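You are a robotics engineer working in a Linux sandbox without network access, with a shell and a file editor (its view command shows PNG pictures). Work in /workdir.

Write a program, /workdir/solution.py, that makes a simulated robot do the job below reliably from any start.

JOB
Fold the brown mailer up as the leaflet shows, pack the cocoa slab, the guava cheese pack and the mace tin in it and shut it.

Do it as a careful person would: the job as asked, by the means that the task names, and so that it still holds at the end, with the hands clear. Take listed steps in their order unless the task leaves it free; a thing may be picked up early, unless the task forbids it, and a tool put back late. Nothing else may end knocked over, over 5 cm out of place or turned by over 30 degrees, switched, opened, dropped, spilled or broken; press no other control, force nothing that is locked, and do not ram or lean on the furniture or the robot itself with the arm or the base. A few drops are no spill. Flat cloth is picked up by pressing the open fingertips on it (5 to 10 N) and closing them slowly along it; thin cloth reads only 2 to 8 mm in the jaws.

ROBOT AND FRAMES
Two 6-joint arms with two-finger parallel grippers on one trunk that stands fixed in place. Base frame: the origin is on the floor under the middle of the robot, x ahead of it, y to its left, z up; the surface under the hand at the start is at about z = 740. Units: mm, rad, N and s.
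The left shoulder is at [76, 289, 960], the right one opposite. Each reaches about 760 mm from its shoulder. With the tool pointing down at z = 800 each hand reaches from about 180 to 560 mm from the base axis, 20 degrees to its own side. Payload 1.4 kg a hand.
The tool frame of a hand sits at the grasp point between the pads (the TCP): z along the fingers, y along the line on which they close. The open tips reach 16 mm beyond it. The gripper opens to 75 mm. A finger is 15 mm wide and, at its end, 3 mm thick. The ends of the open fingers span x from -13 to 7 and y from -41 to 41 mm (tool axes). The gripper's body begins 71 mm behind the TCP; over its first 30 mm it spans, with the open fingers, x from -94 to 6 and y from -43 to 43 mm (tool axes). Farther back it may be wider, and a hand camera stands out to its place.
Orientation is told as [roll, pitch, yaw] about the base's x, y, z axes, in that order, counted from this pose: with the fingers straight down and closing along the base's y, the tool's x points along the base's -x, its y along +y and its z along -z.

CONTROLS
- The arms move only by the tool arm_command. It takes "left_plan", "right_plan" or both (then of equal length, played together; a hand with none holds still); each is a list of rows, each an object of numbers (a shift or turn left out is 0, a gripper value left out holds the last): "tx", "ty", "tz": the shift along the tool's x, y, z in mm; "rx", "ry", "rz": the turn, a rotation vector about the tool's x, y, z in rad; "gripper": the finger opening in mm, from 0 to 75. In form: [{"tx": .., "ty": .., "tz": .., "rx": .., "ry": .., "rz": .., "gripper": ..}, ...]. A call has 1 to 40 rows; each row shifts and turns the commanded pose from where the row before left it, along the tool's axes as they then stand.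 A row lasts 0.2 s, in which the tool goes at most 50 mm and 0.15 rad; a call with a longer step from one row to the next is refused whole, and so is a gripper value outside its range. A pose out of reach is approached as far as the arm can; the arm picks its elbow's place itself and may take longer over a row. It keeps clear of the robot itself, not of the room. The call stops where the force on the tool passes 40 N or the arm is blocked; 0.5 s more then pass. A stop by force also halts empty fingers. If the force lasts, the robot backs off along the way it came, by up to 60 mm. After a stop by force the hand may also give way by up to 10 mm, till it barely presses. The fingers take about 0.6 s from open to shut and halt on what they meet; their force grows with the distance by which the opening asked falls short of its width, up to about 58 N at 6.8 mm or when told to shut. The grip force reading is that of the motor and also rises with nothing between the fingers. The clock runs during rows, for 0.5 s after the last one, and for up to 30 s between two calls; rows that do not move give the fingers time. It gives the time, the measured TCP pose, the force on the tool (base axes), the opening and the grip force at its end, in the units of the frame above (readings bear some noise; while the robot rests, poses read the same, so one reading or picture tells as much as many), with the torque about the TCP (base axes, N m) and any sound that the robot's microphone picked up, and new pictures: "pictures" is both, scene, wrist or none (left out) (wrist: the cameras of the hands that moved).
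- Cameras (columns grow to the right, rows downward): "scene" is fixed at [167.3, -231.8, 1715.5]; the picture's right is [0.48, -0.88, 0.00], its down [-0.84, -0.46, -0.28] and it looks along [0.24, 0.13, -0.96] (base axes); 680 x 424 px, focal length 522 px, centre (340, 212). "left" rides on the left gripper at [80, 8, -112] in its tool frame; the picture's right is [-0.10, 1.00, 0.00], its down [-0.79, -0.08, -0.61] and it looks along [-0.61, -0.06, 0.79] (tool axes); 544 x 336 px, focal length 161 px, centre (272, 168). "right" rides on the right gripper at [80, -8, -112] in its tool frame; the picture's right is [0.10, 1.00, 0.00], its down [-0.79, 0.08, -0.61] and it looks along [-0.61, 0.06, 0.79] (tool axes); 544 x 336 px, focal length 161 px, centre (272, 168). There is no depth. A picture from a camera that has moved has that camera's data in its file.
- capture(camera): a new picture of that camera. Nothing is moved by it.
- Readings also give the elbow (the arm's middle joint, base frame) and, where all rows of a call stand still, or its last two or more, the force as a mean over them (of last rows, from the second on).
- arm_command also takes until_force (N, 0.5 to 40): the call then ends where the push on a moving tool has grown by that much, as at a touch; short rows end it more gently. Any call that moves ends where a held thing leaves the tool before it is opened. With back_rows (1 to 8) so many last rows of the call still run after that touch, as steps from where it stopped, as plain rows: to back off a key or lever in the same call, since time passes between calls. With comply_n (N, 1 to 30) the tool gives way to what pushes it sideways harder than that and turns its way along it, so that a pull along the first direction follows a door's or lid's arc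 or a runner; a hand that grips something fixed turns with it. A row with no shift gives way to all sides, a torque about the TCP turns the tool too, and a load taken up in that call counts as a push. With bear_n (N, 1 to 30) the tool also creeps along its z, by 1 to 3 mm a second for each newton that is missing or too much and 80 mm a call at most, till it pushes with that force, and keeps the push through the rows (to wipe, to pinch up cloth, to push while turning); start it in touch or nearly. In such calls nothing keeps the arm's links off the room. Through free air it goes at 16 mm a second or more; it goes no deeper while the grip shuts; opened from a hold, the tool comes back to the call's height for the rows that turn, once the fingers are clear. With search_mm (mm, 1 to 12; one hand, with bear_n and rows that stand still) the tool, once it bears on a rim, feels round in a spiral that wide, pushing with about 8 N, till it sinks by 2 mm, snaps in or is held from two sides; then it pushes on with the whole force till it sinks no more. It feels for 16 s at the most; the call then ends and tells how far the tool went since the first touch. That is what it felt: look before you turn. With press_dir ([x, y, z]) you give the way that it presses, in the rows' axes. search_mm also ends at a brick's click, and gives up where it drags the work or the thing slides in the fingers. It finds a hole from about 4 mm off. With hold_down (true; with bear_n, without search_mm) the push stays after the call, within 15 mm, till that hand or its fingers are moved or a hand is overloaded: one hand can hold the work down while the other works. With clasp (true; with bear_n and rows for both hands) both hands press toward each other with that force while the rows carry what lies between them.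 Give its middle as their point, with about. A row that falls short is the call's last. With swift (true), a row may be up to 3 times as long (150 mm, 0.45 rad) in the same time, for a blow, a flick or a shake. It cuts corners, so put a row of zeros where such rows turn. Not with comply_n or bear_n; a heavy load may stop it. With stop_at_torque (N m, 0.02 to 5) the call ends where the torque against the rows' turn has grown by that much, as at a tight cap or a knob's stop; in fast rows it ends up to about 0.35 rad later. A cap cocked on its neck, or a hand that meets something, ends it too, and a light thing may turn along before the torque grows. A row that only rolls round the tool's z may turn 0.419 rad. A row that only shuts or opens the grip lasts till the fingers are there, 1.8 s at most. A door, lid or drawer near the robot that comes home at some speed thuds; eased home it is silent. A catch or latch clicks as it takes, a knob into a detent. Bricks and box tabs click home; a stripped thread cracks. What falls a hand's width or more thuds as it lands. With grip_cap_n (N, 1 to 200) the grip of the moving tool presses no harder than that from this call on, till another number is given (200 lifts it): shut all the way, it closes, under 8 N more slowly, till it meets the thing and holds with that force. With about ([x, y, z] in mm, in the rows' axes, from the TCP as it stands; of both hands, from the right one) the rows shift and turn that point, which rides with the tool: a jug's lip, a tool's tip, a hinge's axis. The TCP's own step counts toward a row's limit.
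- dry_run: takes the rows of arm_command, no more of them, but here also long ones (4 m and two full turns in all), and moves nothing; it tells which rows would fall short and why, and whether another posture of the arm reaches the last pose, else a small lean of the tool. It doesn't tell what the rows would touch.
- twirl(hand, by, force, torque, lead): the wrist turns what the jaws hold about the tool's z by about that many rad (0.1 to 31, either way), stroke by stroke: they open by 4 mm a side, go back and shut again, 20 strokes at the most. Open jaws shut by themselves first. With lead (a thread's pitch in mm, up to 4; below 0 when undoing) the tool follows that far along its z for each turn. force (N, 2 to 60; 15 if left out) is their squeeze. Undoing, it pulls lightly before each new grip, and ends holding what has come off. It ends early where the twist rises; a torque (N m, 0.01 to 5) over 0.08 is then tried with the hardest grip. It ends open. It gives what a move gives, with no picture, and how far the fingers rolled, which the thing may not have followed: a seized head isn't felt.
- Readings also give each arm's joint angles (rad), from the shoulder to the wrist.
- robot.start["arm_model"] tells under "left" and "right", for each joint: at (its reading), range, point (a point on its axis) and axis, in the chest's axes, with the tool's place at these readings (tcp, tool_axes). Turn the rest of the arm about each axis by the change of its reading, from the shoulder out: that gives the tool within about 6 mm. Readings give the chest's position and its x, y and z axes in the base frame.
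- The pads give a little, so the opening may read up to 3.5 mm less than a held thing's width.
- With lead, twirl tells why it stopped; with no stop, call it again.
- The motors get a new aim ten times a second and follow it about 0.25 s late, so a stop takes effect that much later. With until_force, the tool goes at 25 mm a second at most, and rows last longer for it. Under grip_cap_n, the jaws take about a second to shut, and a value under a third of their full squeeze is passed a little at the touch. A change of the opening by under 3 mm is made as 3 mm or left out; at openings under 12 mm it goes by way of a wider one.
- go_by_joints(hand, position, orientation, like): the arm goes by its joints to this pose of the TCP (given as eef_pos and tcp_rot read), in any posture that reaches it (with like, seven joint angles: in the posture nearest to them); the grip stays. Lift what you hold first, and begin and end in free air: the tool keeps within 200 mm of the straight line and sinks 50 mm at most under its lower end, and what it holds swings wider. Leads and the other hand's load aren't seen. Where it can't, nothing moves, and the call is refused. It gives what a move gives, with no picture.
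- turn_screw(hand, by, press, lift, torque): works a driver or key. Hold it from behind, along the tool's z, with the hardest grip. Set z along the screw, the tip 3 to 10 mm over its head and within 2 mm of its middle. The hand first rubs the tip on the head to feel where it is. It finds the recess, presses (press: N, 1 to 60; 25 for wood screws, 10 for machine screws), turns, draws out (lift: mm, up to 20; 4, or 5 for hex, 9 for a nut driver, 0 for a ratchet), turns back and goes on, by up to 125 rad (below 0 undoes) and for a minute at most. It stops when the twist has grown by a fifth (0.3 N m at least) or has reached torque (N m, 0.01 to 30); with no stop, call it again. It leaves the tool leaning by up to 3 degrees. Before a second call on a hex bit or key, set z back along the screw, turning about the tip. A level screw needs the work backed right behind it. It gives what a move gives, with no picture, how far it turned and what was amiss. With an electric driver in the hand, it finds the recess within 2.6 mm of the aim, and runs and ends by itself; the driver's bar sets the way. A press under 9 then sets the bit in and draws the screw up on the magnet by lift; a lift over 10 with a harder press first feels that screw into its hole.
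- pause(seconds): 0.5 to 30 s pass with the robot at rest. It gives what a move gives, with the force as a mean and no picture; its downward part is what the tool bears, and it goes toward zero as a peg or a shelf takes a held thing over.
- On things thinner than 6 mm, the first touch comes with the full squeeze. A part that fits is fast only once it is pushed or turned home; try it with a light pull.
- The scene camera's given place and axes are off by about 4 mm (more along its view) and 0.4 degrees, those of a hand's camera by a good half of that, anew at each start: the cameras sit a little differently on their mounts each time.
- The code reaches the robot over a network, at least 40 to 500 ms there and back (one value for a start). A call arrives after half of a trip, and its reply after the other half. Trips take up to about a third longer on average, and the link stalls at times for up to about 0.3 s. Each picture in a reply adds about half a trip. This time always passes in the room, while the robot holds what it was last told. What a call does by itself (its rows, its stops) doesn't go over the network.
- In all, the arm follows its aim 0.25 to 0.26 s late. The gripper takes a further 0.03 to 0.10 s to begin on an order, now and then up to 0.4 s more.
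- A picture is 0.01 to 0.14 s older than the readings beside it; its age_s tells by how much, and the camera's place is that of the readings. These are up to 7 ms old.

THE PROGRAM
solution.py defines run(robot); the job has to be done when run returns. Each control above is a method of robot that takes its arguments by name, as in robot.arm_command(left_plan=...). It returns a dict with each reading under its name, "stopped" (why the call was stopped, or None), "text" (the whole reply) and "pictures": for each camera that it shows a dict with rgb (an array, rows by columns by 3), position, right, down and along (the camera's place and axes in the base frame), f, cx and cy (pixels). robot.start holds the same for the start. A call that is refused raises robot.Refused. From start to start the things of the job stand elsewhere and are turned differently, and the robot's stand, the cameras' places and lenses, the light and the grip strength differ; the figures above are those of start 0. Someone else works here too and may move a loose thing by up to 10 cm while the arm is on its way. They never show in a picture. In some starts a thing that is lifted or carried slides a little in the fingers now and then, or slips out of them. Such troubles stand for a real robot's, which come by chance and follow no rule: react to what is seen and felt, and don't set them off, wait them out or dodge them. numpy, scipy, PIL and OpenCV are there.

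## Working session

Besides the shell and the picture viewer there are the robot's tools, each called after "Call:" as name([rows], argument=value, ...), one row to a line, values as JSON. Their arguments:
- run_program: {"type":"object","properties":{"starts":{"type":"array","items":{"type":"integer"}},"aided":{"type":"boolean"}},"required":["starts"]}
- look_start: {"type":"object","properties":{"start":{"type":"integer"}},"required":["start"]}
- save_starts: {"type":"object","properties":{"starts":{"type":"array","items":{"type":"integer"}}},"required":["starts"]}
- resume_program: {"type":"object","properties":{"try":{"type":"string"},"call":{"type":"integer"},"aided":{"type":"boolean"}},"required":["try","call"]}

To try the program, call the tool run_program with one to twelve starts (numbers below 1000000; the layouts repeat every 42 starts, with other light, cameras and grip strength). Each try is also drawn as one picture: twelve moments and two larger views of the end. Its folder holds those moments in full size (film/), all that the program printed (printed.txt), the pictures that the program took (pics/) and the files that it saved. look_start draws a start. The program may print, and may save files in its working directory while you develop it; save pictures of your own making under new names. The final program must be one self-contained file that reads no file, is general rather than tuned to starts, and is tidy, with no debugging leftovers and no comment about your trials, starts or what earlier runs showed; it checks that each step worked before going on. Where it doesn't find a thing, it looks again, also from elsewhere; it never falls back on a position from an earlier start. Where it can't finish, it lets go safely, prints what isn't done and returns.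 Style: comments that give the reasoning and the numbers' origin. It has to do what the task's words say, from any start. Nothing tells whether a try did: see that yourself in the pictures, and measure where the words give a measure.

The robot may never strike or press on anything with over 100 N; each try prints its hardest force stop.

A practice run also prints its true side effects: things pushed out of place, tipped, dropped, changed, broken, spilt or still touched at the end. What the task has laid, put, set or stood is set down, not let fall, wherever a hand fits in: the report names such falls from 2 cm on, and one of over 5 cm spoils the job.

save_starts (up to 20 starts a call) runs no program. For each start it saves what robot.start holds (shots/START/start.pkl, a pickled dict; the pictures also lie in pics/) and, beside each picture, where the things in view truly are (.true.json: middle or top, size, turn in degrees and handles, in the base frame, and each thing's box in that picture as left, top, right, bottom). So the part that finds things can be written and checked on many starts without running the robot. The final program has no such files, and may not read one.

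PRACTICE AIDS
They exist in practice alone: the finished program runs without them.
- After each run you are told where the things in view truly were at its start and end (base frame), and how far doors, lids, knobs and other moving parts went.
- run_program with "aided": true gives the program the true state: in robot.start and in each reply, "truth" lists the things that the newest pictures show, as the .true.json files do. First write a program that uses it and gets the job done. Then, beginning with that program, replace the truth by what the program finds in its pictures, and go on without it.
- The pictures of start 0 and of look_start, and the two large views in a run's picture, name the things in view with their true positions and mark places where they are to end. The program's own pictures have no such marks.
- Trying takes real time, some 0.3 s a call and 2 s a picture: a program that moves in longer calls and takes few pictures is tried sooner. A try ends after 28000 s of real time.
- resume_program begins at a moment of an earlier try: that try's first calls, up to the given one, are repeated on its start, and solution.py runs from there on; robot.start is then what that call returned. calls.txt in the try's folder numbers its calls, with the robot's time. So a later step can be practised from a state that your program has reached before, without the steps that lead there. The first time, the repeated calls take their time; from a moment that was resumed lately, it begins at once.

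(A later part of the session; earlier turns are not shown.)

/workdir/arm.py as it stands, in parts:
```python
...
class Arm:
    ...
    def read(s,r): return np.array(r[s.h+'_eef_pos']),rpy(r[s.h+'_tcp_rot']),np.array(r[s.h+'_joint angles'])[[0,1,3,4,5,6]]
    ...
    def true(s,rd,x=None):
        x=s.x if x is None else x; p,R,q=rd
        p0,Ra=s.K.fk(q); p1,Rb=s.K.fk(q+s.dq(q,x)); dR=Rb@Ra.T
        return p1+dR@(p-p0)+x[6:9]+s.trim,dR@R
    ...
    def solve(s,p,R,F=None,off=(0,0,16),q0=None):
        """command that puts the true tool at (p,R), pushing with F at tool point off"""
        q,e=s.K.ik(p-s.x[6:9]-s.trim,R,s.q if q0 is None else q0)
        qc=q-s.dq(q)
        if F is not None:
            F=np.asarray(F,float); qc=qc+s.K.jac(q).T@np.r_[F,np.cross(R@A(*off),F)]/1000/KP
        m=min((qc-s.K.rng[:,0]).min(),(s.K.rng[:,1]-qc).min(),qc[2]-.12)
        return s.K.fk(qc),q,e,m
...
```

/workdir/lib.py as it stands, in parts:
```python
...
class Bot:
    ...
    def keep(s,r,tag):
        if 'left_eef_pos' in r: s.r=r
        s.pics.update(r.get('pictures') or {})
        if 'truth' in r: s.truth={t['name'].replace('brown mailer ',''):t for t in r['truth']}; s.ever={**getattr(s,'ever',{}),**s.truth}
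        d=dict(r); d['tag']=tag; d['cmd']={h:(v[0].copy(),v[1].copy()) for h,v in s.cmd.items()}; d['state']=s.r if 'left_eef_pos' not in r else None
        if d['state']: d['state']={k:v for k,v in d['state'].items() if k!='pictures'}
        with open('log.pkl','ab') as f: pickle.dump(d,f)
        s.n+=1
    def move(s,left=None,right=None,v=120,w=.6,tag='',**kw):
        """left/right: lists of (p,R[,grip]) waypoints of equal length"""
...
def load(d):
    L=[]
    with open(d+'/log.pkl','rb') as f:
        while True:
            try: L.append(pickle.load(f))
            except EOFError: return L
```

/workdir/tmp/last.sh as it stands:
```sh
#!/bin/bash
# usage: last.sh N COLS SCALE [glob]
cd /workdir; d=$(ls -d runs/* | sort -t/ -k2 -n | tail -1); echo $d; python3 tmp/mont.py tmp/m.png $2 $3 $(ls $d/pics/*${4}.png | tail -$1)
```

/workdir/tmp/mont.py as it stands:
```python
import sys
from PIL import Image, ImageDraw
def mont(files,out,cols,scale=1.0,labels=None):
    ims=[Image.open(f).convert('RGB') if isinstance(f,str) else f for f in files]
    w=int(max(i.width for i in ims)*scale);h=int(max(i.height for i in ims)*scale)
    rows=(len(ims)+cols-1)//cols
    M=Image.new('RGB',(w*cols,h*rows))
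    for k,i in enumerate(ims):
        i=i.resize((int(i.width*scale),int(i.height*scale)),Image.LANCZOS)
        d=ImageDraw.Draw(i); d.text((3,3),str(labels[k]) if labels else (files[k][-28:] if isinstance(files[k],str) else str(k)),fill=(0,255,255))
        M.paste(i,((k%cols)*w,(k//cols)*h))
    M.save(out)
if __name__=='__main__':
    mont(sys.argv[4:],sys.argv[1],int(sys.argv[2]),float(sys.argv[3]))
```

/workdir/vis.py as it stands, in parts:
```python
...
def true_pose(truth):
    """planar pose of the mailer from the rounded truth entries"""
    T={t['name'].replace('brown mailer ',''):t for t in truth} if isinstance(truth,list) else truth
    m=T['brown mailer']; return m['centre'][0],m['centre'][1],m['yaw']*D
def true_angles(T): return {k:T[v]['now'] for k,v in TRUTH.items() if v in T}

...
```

```bash
cd /workdir; cat > ex.py <<'E'
from arm import *
np.set_printoptions(precision=1,suppress=True,linewidth=200)
def unit(v): v=np.asarray(v,float); return v/np.linalg.norm(v)
def ori(z,x):
    z=unit(z); x=unit(np.asarray(x,float)-z*(z@np.asarray(x,float))); return np.c_[x,np.cross(z,x),z]
class W:
    """tool point `off` at p (mailer frame), tool axes R, pushing with F"""
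    def __init__(s,p,R,off=(0,0,16),F=(0,0,0),g=None): s.p,s.R,s.off,s.F,s.g=A(*p),R,A(*off),A(*F),g
    def but(s,**k):
        d=dict(p=s.p,R=s.R,off=s.off,F=s.F,g=s.g); dp=k.pop('d',None); d.update(k)
        if dp is not None: d['p']=A(*d['p'])+dp
        return W(**d)
class Ex:
    def __init__(s,robot,cal=None):
        st=robot.start; s.rb=robot
        if 'arm_model' not in st or st.get('time_s',0)>0:
            S=pickle.load(open('/workdir/tmp/resume.pkl','rb')); s.b=Bot(robot,S['cmd']); s.arm=S['arm']; s.at=S['at']; s.B,s.c=S['B'],S['c']; s.b.ever=S['ever']; s.b.truth=S['ever']
            return
        s.b=Bot(robot); s.arm={h:Arm(h,st) for h in('left','right')}
        X=pickle.load(open(f'/workdir/tmp/calib{cal}.pkl','rb'))
        for h in X: s.arm[h].x=X[h]
        s.at={}
        for h,a in s.arm.items(): s.at[h]=(*a.true(a.read(st)),np.zeros(3),A(0,0,16))
        s.relocate()
    def save(s): pickle.dump(dict(cmd=s.b.cmd,arm=s.arm,at=s.at,B=s.B,c=s.c,ever=s.b.ever),open(f'state{s.b.n}.pkl','wb'))
    def relocate(s):
        x,y,a=true_pose(s.b.ever); s.B=Rz(a); s.c=A(x,y,TABLE)
    def go(s,left=None,right=None,v=100,w=.7,**kw):
        Ws={h:(x if isinstance(x,list) else [x]) for h,x in(('left',left),('right',right)) if x is not None}
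        out={h:[] for h in Ws}
        for k in range(max(map(len,Ws.values()))):
            seg={}; n=1
            for h in Ws:
                t=Ws[h][min(k,len(Ws[h])-1)]; p0,Ra,F0,_=s.at[h]; p0=p0+Ra@t.off
                p1,Rb,F1=s.c+s.B@t.p,s.B@t.R,s.B@t.F; r=lg(Ra.T@Rb); seg[h]=(p0,p1,Ra,r,F0,F1,t)
                n=max(n,np.ceil(np.linalg.norm(p1-p0)/(v*.2)),np.ceil(np.linalg.norm(r)/(w*.19)),np.ceil(np.linalg.norm(F1-F0)/3))
                s.at[h]=(p1-Rb@t.off,Rb,F1,t.off)
            for h,(p0,p1,Ra,r,F0,F1,t) in seg.items():
                a=s.arm[h]
                for f in np.arange(1,n+1)/n:
                    R=Ra@rv(r*f); c,q,e,m=a.solve(p0+(p1-p0)*f-R@t.off,R,F0+(F1-F0)*f,t.off); a.q=q
                    if e>.5 or m<0: print('UNREACH',h,t.p,round(e,1),q.round(2))
                    out[h].append((*c,t.g))
        return s.b.move(**out,v=245,w=.74,**kw)
    def tip(s,h,off=None):
        a=s.arm[h]; p,R=a.true(a.read(s.b.r)); return s.B.T@(p+R@(s.at[h][3] if off is None else A(*off))-s.c)
    def st(s,tag,*hs):
        an=true_angles(s.b.truth); m=s.b.ever['brown mailer']
        print(tag,' '.join(f'{k}={v:.0f}' for k,v in an.items() if abs(v)>=.5),'|',[int(v) for v in m['centre']],int(m['yaw']),m['tilt'] or '',*[f"{h[0]}{s.tip(h)}" for h in hs],*[v for k,v in s.b.r.items() if 'sound' in k or 'heard' in k])
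E
cat > solution.py <<'E'
import sys; sys.path.insert(0,'/workdir')
from ex import *
def run(robot):
    e=Ex(robot,34); b=e.b
    RL=ori((.5,0,-1),(0,-1,0)); L=W((-30,0,3),RL,g=0)
    RR=ori((-.2,0,-1),(0,-1,0)); o=(0,37.5*np.sign(RR[0,1]),16); R=W((230,-20,0),RR,o,g=75)
    e.go(L.but(d=(0,0,60)),R.but(d=(0,0,60)),v=150)
    e.go([L.but(d=(0,0,10)),L.but(F=(0,0,-14))],[R.but(d=(0,0,10)),R.but(F=(0,0,-2))],v=60,pictures='both'); e.st('down','left','right')
    e.go(right=[R.but(p=(219,-20,0),F=(-1,0,-2)),R.but(p=(219,-20,0),F=(-6,0,-1))],v=40,pictures='wrist'); e.st('in','right')
    for a in (5,10,20,30,45,60,75,90):
        d=A(np.cos(a*D),0,np.sin(a*D)); t=A(-d[2],0,d[0])
        e.go(right=R.but(p=A(83,-20,0)+d*(136-a*.15),F=-5*d+1.5*t),v=60,pictures='wrist' if a in(20,45,90) else None); e.st(a,'right')
    b.cap('scene')
    e.go(right=R.but(p=(200,-20,140)),v=60); e.st('back')
    for k in range(2): b.keep(robot.pause(seconds=4),''); e.st('wait')
    b.cap('scene')
E
```

```text
(no output)
```

Call:
run_program(starts=[34], aided=true)

```text
start 34: the program ran to its end; ended at 28 s after 16 calls; force stops 0; side effects: spice mailer is still touched; picture: runs/010_start34/film.png
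truly, at the start (base frame, mm): brown mailer middle [341.0, 49.0, 741.0], turned -81.0 degrees; cocoa slab middle [543.0, 255.0, 748.0], turned -61.0 degrees; brown mailer inside top [345.0, 50.0, 743.0], turned -81.0 degrees; guava cheese pack middle [552.0, 411.0, 748.0], turned -31.0 degrees; mace tin middle [595.0, -233.0, 748.0], turned -163.0 degrees; brown mailer right wall top middle [365.0, -101.0, 741.0], turned to -0.0 degrees (shut 90.0, open 0.0); brown mailer right outer wall middle [359.0, -65.0, 741.0], turned to -0.0 degrees (shut 90.0, open 0.0); brown mailer right front ear middle [276.0, -65.0, 741.0], turned to -0.0 degrees (shut 90.0, open 0.0); brown mailer right inner wall middle [370.0, -135.0, 741.0], turned to -0.0 degrees (shut 90.0, open 0.0); brown mailer right back ear middle [439.0, -39.0, 741.0], turned to 0.0 degrees (shut 90.0, open 0.0); brown mailer front wall middle [259.0, 36.0, 741.0], turned to 0.0 degrees (shut 90.0, open 0.0); brown mailer left inner wall middle [313.0, 234.0, 741.0], turned to -0.0 degrees (shut 90.0, open 0.0); brown mailer left wall top middle [318.0, 199.0, 741.0], turned to -0.0 degrees (shut 90.0, open 0.0); brown mailer left outer wall middle [324.0, 164.0, 741.0], turned to -0.0 degrees (shut 90.0, open 0.0); brown mailer back wall middle [425.0, 62.0, 741.0], turned to -0.0 degrees (shut 90.0, open 0.0); brown mailer left front ear middle [244.0, 138.0, 741.0], turned to -0.0 degrees (shut 90.0, open 0.0)
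truly, at the end (base frame, mm): brown mailer middle [341.0, 49.0, 741.0], turned -81.0 degrees; cocoa slab middle [543.0, 255.0, 748.0], turned -61.0 degrees; brown mailer inside top [345.0, 50.0, 743.0], turned -81.0 degrees; guava cheese pack middle [552.0, 411.0, 748.0], turned -31.0 degrees; mace tin middle [595.0, -233.0, 748.0], turned -163.0 degrees; brown mailer left outer wall middle [324.0, 164.0, 742.0], turned to 0.0 degrees (shut 90.0, open 0.0); brown mailer front wall middle [259.0, 36.0, 741.0], turned to 0.0 degrees (shut 90.0, open 0.0); brown mailer back wall middle [425.0, 62.0, 741.0], turned to 0.0 degrees (shut 90.0, open 0.0); brown mailer left front ear middle [244.0, 138.0, 742.0], turned to 0.0 degrees (shut 90.0, open 0.0); brown mailer left back ear middle [407.0, 163.0, 742.0], turned to 0.0 degrees (shut 90.0, open 0.0); brown mailer left wall top middle [318.0, 199.0, 742.0], turned to -0.0 degrees (shut 90.0, open 0.0); brown mailer left inner wall middle [313.0, 234.0, 742.0], turned to -0.0 degrees (shut 90.0, open 0.0); brown mailer right inner wall middle [370.0, -135.0, 745.0], turned to -1.0 degrees (shut 90.0, open 0.0); brown mailer right wall top middle [365.0, -101.0, 742.0], turned to 5.4 degrees (shut 90.0, open 0.0); brown mailer right outer wall middle [359.0, -65.0, 742.0], turned to 0.0 degrees (shut 90.0, open 0.0); brown mailer right front ear middle [276.0, -65.0, 742.0], turned to 0.0 degrees (shut 90.0, open 0.0)
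truly, parts that move: brown mailer right wall top turns from 90 (shut) to 0 (open) degrees: -0 at the start, -0 to 25.5 on the way, 5.4 at the end; brown mailer right outer wall turns from 90 (shut) to 0 (open) degrees: -0 at the start, -0 to 8.2 on the way, 0 at the end; brown mailer right front ear turns from 90 (shut) to 0 (open) degrees: -0 at the start, -0 to -0 on the way, 0 at the end; brown mailer right inner wall turns from 90 (shut) to 0 (open) degrees: -0 at the start, -1 to 15 on the way, -1 at the end; brown mailer right back ear turns from 90 (shut) to 0 (open) degrees: 0 at the start, 0 to 0 on the way, 0 at the end; brown mailer front wall turns from 90 (shut) to 0 (open) degrees: 0 at the start, 0 to 0 on the way, 0 at the end; brown mailer left inner wall turns from 90 (shut) to 0 (open) degrees: -0 at the start, -0 to -0 on the way, -0 at the end; brown mailer left wall top turns from 90 (shut) to 0 (open) degrees: -0 at the start, -0 to -0 on the way, -0 at the end
down  | [341, 49, 741] -81  l[-37.5  -2.6   2.5] r[230.4 -19.8   2. ]
in  | [341, 49, 741] -81  r[215.9 -19.5   2.4]
5 outerR=2 topR=2 innerR=1 | [341, 49, 741] -81  r[215.9 -18.8  12.1]
10 outerR=4 topR=5 innerR=5 | [341, 49, 741] -81  r[214.  -19.1  23.6]
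20 outerR=7 topR=12 innerR=12 | [341, 49, 741] -81  r[206.7 -19.2  45.1]
30 outerR=8 topR=26 innerR=15 | [341, 49, 741] -81  r[193.5 -19.   63.5]
45 topR=5 innerR=-1 | [341, 49, 741] -81  r[157.5 -17.4  86. ]
60 topR=5 innerR=-1 | [341, 49, 741] -81  r[131.4 -18.  104.5]
75 topR=5 | [341, 49, 741] -81  r[104.7 -18.6 114.2]
90 topR=5 | [341, 49, 741] -81  r[ 78.9 -19.3 113.1]
back topR=5 innerR=-1 | [341, 49, 741] -81 
wait topR=5 innerR=-1 | [341, 49, 741] -81 
wait topR=5 innerR=-1 | [341, 49, 741] -81
```

```bash
cd /workdir; tmp/last.sh 9 3 0.8
```

```text
runs/010_start34
```

View /workdir/tmp/m.png

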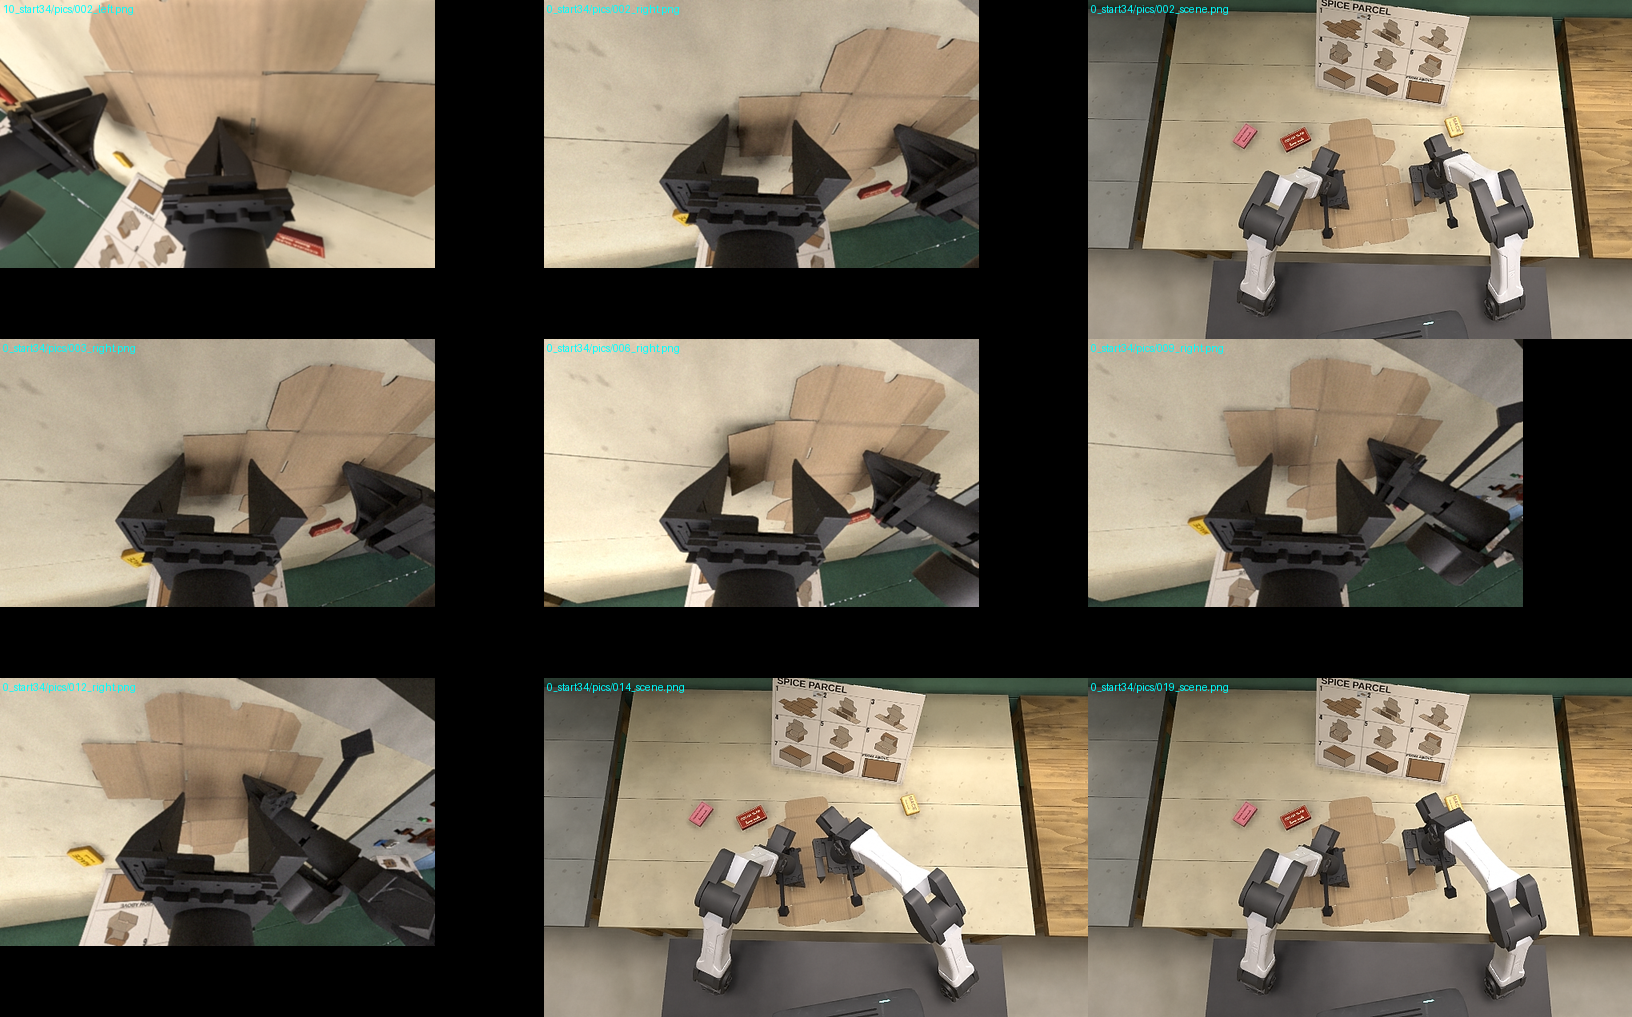

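```bash
cd /workdir
cat > solution.py <<'E'
import sys; sys.path.insert(0,'/workdir')
from ex import *
def run(robot):
    e=Ex(robot,34); b=e.b
    RL=ori((.7,0,-1),(0,-1,0)); L=W((-50,0,3),RL,g=0)
    RR=lambda t:ori((-np.tan(t*D),0,-1),(0,-1,0)); o=(0,37.5*np.sign(RR(0)[0,1]),16); R=W((230,-20,0),RR(11),o,g=75)
    e.go(L.but(d=(0,0,60)),R.but(d=(0,0,60)),v=150)
    e.go([L.but(d=(0,0,10)),L.but(F=(0,0,-14))],[R.but(d=(0,0,10)),R.but(F=(0,0,-2))],v=60,pictures='both'); e.st('down','left','right')
    e.go(right=[R.but(p=(219,-20,0),F=(-1,0,-2)),R.but(p=(219,-20,0),F=(-6,0,-1)),R.but(p=(217,-20,15),F=(-5,0,1)),R.but(p=(211,-20,32),F=(-4,0,1))],v=60); e.st('lift','right')
    e.go(right=R.but(p=(205,-20,35),R=RR(45),F=(-2,0,1)),v=60); e.st('tilt','right')
    e.go(right=R.but(p=(180,-20,32),R=RR(55)),v=60,pictures='wrist'); e.st('under','right')
    R=R.but(R=RR(55))
    for p in ((160,25),(140,25),(120,35),(100,42),(83,45)):
        e.go(right=R.but(p=(p[0],-20,p[1])),v=60); e.st(p,'right')
    b.cap('right'); b.cap('scene')
    e.go(right=R.but(p=(150,-20,35)),v=60); e.st('back')
    for k in range(3): b.keep(robot.pause(seconds=5),''); e.st('wait')
    for p in ((70,45),(110,40),(55,40),(110,40),(45,30),(110,40)):
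        e.go(right=R.but(p=(p[0],-20,p[1])),v=60); e.st(p,'right')
    b.cap('right')
    for k in range(3): b.keep(robot.pause(seconds=5),''); e.st('wait')
    b.cap('scene')
E
```

```text
(no output)
```

Call:
run_program(starts=[34], aided=true)

```text
start 34: the program ran to its end; ended at 62 s after 27 calls; force stops 0; side effects: spice mailer is still touched; picture: runs/011_start34/film.png
truly, at the start (base frame, mm): brown mailer middle [341.0, 49.0, 741.0], turned -81.0 degrees; cocoa slab middle [543.0, 255.0, 748.0], turned -61.0 degrees; brown mailer inside top [345.0, 50.0, 743.0], turned -81.0 degrees; guava cheese pack middle [552.0, 411.0, 748.0], turned -31.0 degrees; mace tin middle [595.0, -233.0, 748.0], turned -163.0 degrees; brown mailer right wall top middle [365.0, -101.0, 741.0], turned to -0.0 degrees (shut 90.0, open 0.0); brown mailer right outer wall middle [359.0, -65.0, 741.0], turned to -0.0 degrees (shut 90.0, open 0.0); brown mailer right front ear middle [276.0, -65.0, 741.0], turned to -0.0 degrees (shut 90.0, open 0.0); brown mailer right inner wall middle [370.0, -135.0, 741.0], turned to -0.0 degrees (shut 90.0, open 0.0); brown mailer right back ear middle [439.0, -39.0, 741.0], turned to 0.0 degrees (shut 90.0, open 0.0); brown mailer front wall middle [259.0, 36.0, 741.0], turned to 0.0 degrees (shut 90.0, open 0.0); brown mailer left inner wall middle [313.0, 234.0, 741.0], turned to -0.0 degrees (shut 90.0, open 0.0); brown mailer left wall top middle [318.0, 199.0, 741.0], turned to -0.0 degrees (shut 90.0, open 0.0); brown mailer left outer wall middle [324.0, 164.0, 741.0], turned to -0.0 degrees (shut 90.0, open 0.0); brown mailer back wall middle [425.0, 62.0, 741.0], turned to -0.0 degrees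 (shut 90.0, open 0.0); brown mailer left front ear middle [244.0, 138.0, 741.0], turned to -0.0 degrees (shut 90.0, open 0.0)
truly, at the end (base frame, mm): brown mailer middle [342.0, 49.0, 741.0], turned -81.0 degrees; cocoa slab middle [543.0, 255.0, 748.0], turned -61.0 degrees; brown mailer inside top [346.0, 50.0, 743.0], turned -81.0 degrees; guava cheese pack middle [552.0, 411.0, 748.0], turned -31.0 degrees; mace tin middle [595.0, -233.0, 748.0], turned -163.0 degrees; brown mailer left outer wall middle [324.0, 164.0, 742.0], turned to 0.0 degrees (shut 90.0, open 0.0); brown mailer right outer wall middle [359.0, -65.0, 742.0], turned to 0.1 degrees (shut 90.0, open 0.0); brown mailer left wall top middle [318.0, 199.0, 742.0], turned to -0.0 degrees (shut 90.0, open 0.0); brown mailer left front ear middle [244.0, 138.0, 742.0], turned to 0.0 degrees (shut 90.0, open 0.0); brown mailer left back ear middle [407.0, 163.0, 742.0], turned to 0.0 degrees (shut 90.0, open 0.0); brown mailer right wall top middle [365.0, -101.0, 742.0], turned to -0.2 degrees (shut 90.0, open 0.0); brown mailer right front ear middle [276.0, -65.0, 742.0], turned to 0.0 degrees (shut 90.0, open 0.0); brown mailer front wall middle [259.0, 36.0, 742.0], turned to 0.0 degrees (shut 90.0, open 0.0); brown mailer back wall middle [425.0, 62.0, 741.0], turned to 0.0 degrees (shut 90.0, open 0.0); brown mailer right inner wall middle [370.0, -135.0, 742.0], turned to -0.0 degrees (shut 90.0, open 0.0); brown mailer left inner wall middle [313.0, 234.0, 742.0], turned to -0.0 degrees (shut 90.0, open 0.0)
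truly, parts that move: brown mailer right wall top turns from 90 (shut) to 0 (open) degrees: -0 at the start, -0.2 to 6.8 on the way, -0.2 at the end; brown mailer right outer wall turns from 90 (shut) to 0 (open) degrees: -0 at the start, -0 to 6.6 on the way, 0.1 at the end; brown mailer right front ear turns from 90 (shut) to 0 (open) degrees: -0 at the start, -0 to -0 on the way, 0 at the end; brown mailer right inner wall turns from 90 (shut) to 0 (open) degrees: -0 at the start, -0 to 6.3 on the way, -0 at the end; brown mailer right back ear turns from 90 (shut) to 0 (open) degrees: 0 at the start, 0 to 0 on the way, 0 at the end; brown mailer front wall turns from 90 (shut) to 0 (open) degrees: 0 at the start, 0 to 0 on the way, 0 at the end; brown mailer left inner wall turns from 90 (shut) to 0 (open) degrees: -0 at the start, -0 to -0 on the way, -0 at the end; brown mailer left wall top turns from 90 (shut) to 0 (open) degrees: -0 at the start, -0 to -0 on the way, -0 at the end
down  | [341, 49, 741] -81  l[-56.7  -2.3   2.1] r[230.3 -18.8   1.9]
lift outerR=7 topR=7 innerR=6 | [341, 49, 741] -81  r[212.1 -18.2  33. ]
tilt  | [341, 49, 741] -81  r[197.6 -20.8  40.4]
under  | [341, 49, 741] -81  r[179.8 -18.1  33.9]
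(160, 25)  | [341, 49, 741] -81  r[161.1 -17.2  26.9]
(140, 25)  | [341, 49, 741] -81  r[139.8 -19.3  26. ]
(120, 35)  | [341, 49, 741] -81  r[120.2 -20.4  34.4]
(100, 42)  | [341, 49, 741] -81  r[100.6 -21.3  40.8]
(83, 45)  | [341, 49, 741] -81  r[ 83.1 -20.7  44.4]
back  | [341, 49, 741] -81 
wait  | [342, 49, 741] -81 
wait  | [342, 49, 741] -81 
wait  | [342, 49, 741] -81 
(70, 45)  | [342, 49, 741] -81  r[ 71.2 -21.3  43. ]
(110, 40)  | [342, 49, 741] -81  r[109.  -22.2  40.1]
(55, 40)  | [342, 49, 741] -81  r[ 56.1 -20.4  41.7]
(110, 40)  | [342, 49, 741] -81  r[110.  -21.8  38.2]
(45, 30)  | [342, 49, 741] -81  r[ 45.6 -20.3  31.4]
(110, 40)  | [342, 49, 741] -81  r[110.3 -20.9  37.8]
wait  | [342, 49, 741] -81 
wait  | [342, 49, 741] -81 
wait  | [342, 49, 741] -81
```

```bash
cd /workdir; tmp/last.sh 6 3 0.8
```

```text
runs/011_start34
```

View /workdir/tmp/m.png

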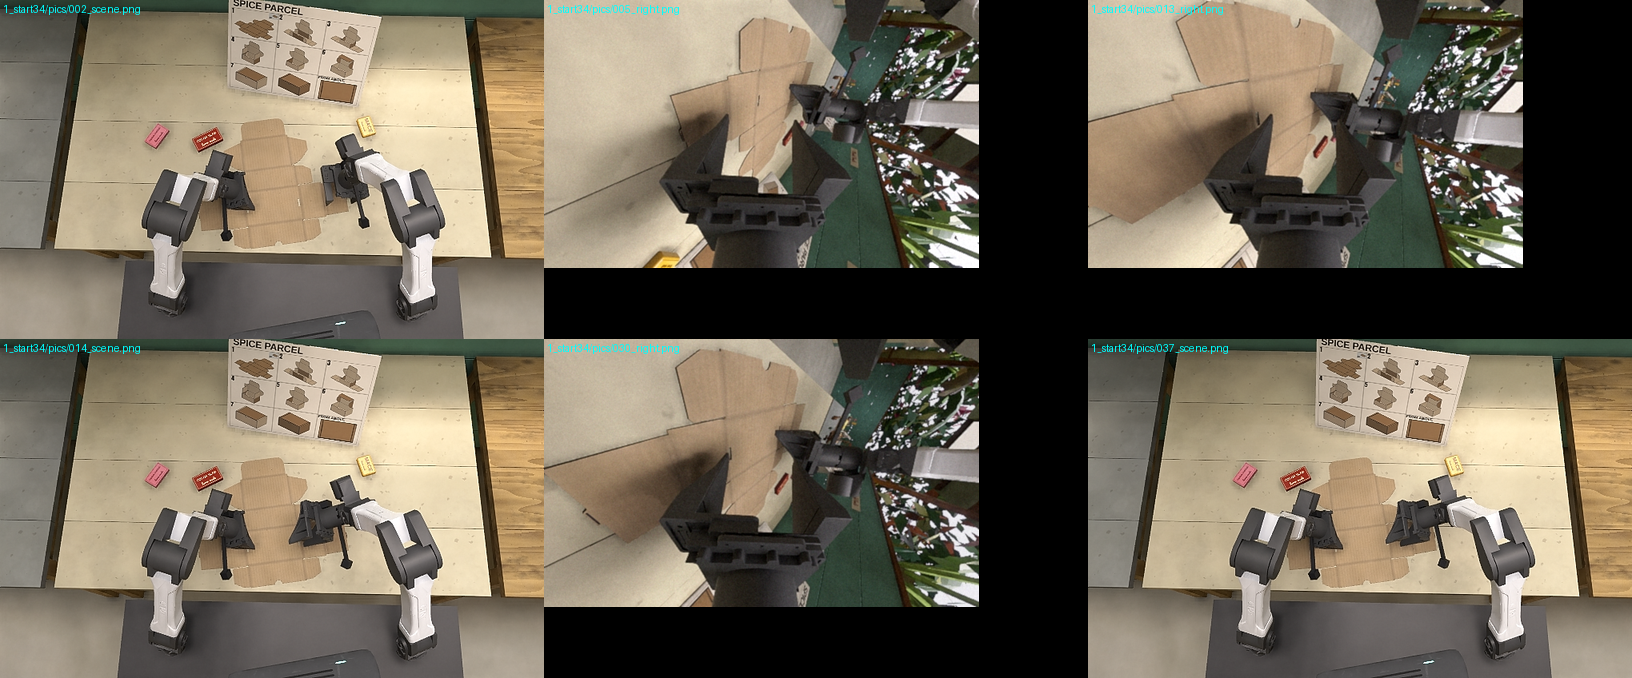

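```bash
cd /workdir
cat > solution.py <<'E'
import sys; sys.path.insert(0,'/workdir')
from ex import *
def run(robot):
    e=Ex(robot,34); b=e.b
    RL=ori((.7,0,-1),(0,-1,0)); L=W((-60,0,3),RL,g=0)
    RR=lambda t:ori((-np.tan(t*D),0,-1),(0,-1,0)); o=(0,37.5*np.sign(RR(0)[0,1]),16); R=W((230,-20,0),RR(11),o,g=75)
    e.go(L.but(d=(0,0,60)),R.but(d=(0,0,60)),v=150)
    e.go([L.but(d=(0,0,10)),L.but(F=(0,0,-16))],[R.but(d=(0,0,10)),R.but(F=(0,0,-2))],v=60,pictures='both'); e.st('down','left','right')
    e.go(right=[R.but(p=(219,-20,0),F=(-1,0,-2)),R.but(p=(219,-20,0),F=(-6,0,-1))],v=60)
    for a in (10,20,30,40,50,60):
        d=A(np.cos(a*D),0,np.sin(a*D)); t=A(-d[2],0,d[0])
        e.go(right=R.but(p=A(83,-20,0)+d*(136-a*.05),F=-4*d+1.5*t),v=60); e.st(a,'right')
    e.go(right=[R.but(p=(180,-20,140)),R.but(p=(245,-20,60),R=RR(55))],v=100); e.st('off')
    R=R.but(R=RR(55))
    e.go(right=[R.but(p=(235,-20,0),F=(0,0,-2)),R.but(p=(200,-20,0),F=(-2,0,-2))],v=50,pictures='wrist'); e.st('under','right')
    for p in ((170,15),(140,25),(120,35),(100,42),(83,45)):
        e.go(right=R.but(p=(p[0],-20,p[1]),F=(-2,0,1)),v=60); e.st(p,'right')
    b.cap('right'); b.cap('scene')
    e.go(right=R.but(p=(150,-20,35)),v=60); e.st('back')
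    for k in range(2): b.keep(robot.pause(seconds=8),''); e.st('wait')
    for p in ((70,45),(120,40),(55,40),(120,40),(45,30),(120,40)):
        e.go(right=R.but(p=(p[0],-20,p[1]),F=(-3*(p[0]<100),0,0)),v=60); e.st(p,'right')
    b.cap('right')
    for k in range(2): b.keep(robot.pause(seconds=8),''); e.st('wait')
    b.cap('scene')
E
```

```text
(no output)
```

Call:
run_program(starts=[34], aided=true)

```text
start 34: the program ran to its end; ended at 72 s after 31 calls; force stops 2, the hardest at 40 N; side effects: none; picture: runs/012_start34/film.png
truly, at the start (base frame, mm): brown mailer middle [341.0, 49.0, 741.0], turned -81.0 degrees; cocoa slab middle [543.0, 255.0, 748.0], turned -61.0 degrees; brown mailer inside top [345.0, 50.0, 743.0], turned -81.0 degrees; guava cheese pack middle [552.0, 411.0, 748.0], turned -31.0 degrees; mace tin middle [595.0, -233.0, 748.0], turned -163.0 degrees; brown mailer right wall top middle [365.0, -101.0, 741.0], turned to -0.0 degrees (shut 90.0, open 0.0); brown mailer right outer wall middle [359.0, -65.0, 741.0], turned to -0.0 degrees (shut 90.0, open 0.0); brown mailer right front ear middle [276.0, -65.0, 741.0], turned to -0.0 degrees (shut 90.0, open 0.0); brown mailer right inner wall middle [370.0, -135.0, 741.0], turned to -0.0 degrees (shut 90.0, open 0.0); brown mailer right back ear middle [439.0, -39.0, 741.0], turned to 0.0 degrees (shut 90.0, open 0.0); brown mailer front wall middle [259.0, 36.0, 741.0], turned to 0.0 degrees (shut 90.0, open 0.0); brown mailer left inner wall middle [313.0, 234.0, 741.0], turned to -0.0 degrees (shut 90.0, open 0.0); brown mailer left wall top middle [318.0, 199.0, 741.0], turned to -0.0 degrees (shut 90.0, open 0.0); brown mailer left outer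 wall middle [324.0, 164.0, 741.0], turned to -0.0 degrees (shut 90.0, open 0.0); brown mailer back wall middle [425.0, 62.0, 741.0], turned to -0.0 degrees (shut 90.0, open 0.0); brown mailer left front ear middle [244.0, 138.0, 741.0], turned to -0.0 degrees (shut 90.0, open 0.0)
truly, at the end (base frame, mm): brown mailer middle [340.0, 80.0, 742.0], turned -85.0 degrees; cocoa slab middle [543.0, 255.0, 748.0], turned -61.0 degrees; brown mailer inside top [344.0, 80.0, 743.0], turned -85.0 degrees; guava cheese pack middle [552.0, 411.0, 748.0], turned -31.0 degrees; mace tin middle [595.0, -233.0, 748.0], turned -163.0 degrees; brown mailer left outer wall middle [329.0, 196.0, 742.0], turned to -0.0 degrees (shut 90.0, open 0.0); brown mailer right wall top middle [353.0, -71.0, 742.0], turned to 2.9 degrees (shut 90.0, open 0.0); brown mailer right outer wall middle [350.0, -36.0, 742.0], turned to -0.0 degrees (shut 90.0, open 0.0); brown mailer right inner wall middle [356.0, -106.0, 743.0], turned to -1.2 degrees (shut 90.0, open 0.0); brown mailer front wall middle [256.0, 73.0, 742.0], turned to 0.0 degrees (shut 90.0, open 0.0); brown mailer left front ear middle [248.0, 175.0, 742.0], turned to 0.0 degrees (shut 90.0, open 0.0); brown mailer back wall middle [424.0, 87.0, 742.0], turned to -0.0 degrees (shut 90.0, open 0.0); brown mailer left back ear middle [413.0, 190.0, 742.0], turned to 0.0 degrees (shut 90.0, open 0.0); brown mailer right front ear middle [267.0, -30.0, 742.0], turned to 0.0 degrees (shut 90.0, open 0.0); brown mailer left wall top middle [326.0, 231.0, 742.0], turned to 0.0 degrees (shut 90.0, open 0.0); brown mailer right back ear middle [431.0, -15.0, 742.0], turned to 0.0 degrees (shut 90.0, open 0.0)
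truly, parts that move: brown mailer right wall top turns from 90 (shut) to 0 (open) degrees: -0 at the start, -0 to 15.6 on the way, 2.9 at the end; brown mailer right outer wall turns from 90 (shut) to 0 (open) degrees: -0 at the start, -0 to 14 on the way, -0 at the end; brown mailer right front ear turns from 90 (shut) to 0 (open) degrees: -0 at the start, -0 to -0 on the way, 0 at the end; brown mailer right inner wall turns from 90 (shut) to 0 (open) degrees: -0 at the start, -1.6 to 14.3 on the way, -1.2 at the end; brown mailer right back ear turns from 90 (shut) to 0 (open) degrees: 0 at the start, 0 to 0 on the way, 0 at the end; brown mailer front wall turns from 90 (shut) to 0 (open) degrees: 0 at the start, 0 to 0 on the way, 0 at the end; brown mailer left inner wall turns from 90 (shut) to 0 (open) degrees: -0 at the start, -0 to -0 on the way, 0 at the end; brown mailer left wall top turns from 90 (shut) to 0 (open) degrees: -0 at the start, -0 to -0 on the way, 0 at the end
down  | [341, 49, 741] -81  l[-67.   -1.9   1.9] r[230.  -19.3   2. ]
10 outerR=5 topR=4 innerR=3 | [341, 49, 741] -81  r[214.9 -18.6  22.6]
20 outerR=9 topR=10 innerR=9 | [341, 49, 741] -81  r[208.2 -18.5  44.5]
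30 outerR=14 topR=16 innerR=14 | [341, 49, 741] -81  r[196.5 -18.4  65.7]
40 topR=2 innerR=-2 | [341, 49, 741] -81  r[170.8 -18.2  82.8]
50 topR=2 innerR=-2 | [341, 49, 741] -81  r[153.  -18.5  98.2]
60 topR=2 innerR=-2 | [341, 49, 741] -81  r[135.2 -18.3 110.8]
off topR=2 innerR=-2 | [341, 49, 741] -81 
RESYNC  right stopped in row 11 (right hand): the force on the tool passed its limit at 40 N (the readings are from after the stop); the commanded pose is now the measured one []
under topR=2 innerR=-2 | [342, 49, 742] -81  r[228.5 -13.7   4.2]
RESYNC  right stopped in row 3 (right hand): the force on the tool passed its limit at 40 N (the readings are from after the stop); the commanded pose is now the measured one []
(170, 15) topR=3 innerR=-2 | [340, 67, 742] -83  r[206.2 -13.2   4.1]
(140, 25) topR=3 innerR=-1 | [340, 80, 742] -85  r[135.4 -21.4  30.1]
(120, 35) topR=3 innerR=-1 | [340, 80, 742] -85  r[115.2 -21.   40.7]
(100, 42) topR=3 innerR=-1 | [340, 80, 742] -85  r[ 95.2 -19.4  47.3]
(83, 45) topR=3 innerR=-1 | [340, 80, 742] -85  r[ 78.5 -21.5  49.8]
back topR=3 innerR=-1 | [340, 80, 742] -85 
wait topR=3 innerR=-1 | [340, 80, 742] -85 
wait topR=3 innerR=-1 | [340, 80, 742] -85 
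(70, 45) topR=3 innerR=-1 | [340, 80, 742] -85  r[ 64.8 -21.8  47.8]
(120, 40) topR=3 innerR=-1 | [340, 80, 742] -85  r[119.6 -22.4  40.2]
(55, 40) topR=3 innerR=-1 | [340, 80, 742] -85  r[ 49.4 -20.4  46.9]
(120, 40) topR=3 innerR=-1 | [340, 80, 742] -85  r[121.1 -23.3  38.2]
(45, 30) topR=3 innerR=-1 | [340, 80, 742] -85  r[ 39.2 -20.3  37.6]
(120, 40) topR=3 innerR=-1 | [340, 80, 742] -85  r[120.9 -21.4  39. ]
wait topR=3 innerR=-1 | [340, 80, 742] -85 
wait topR=3 innerR=-1 | [340, 80, 742] -85
```

```bash
cd /workdir; tmp/last.sh 6 3 0.8
```

```text
runs/012_start34
```

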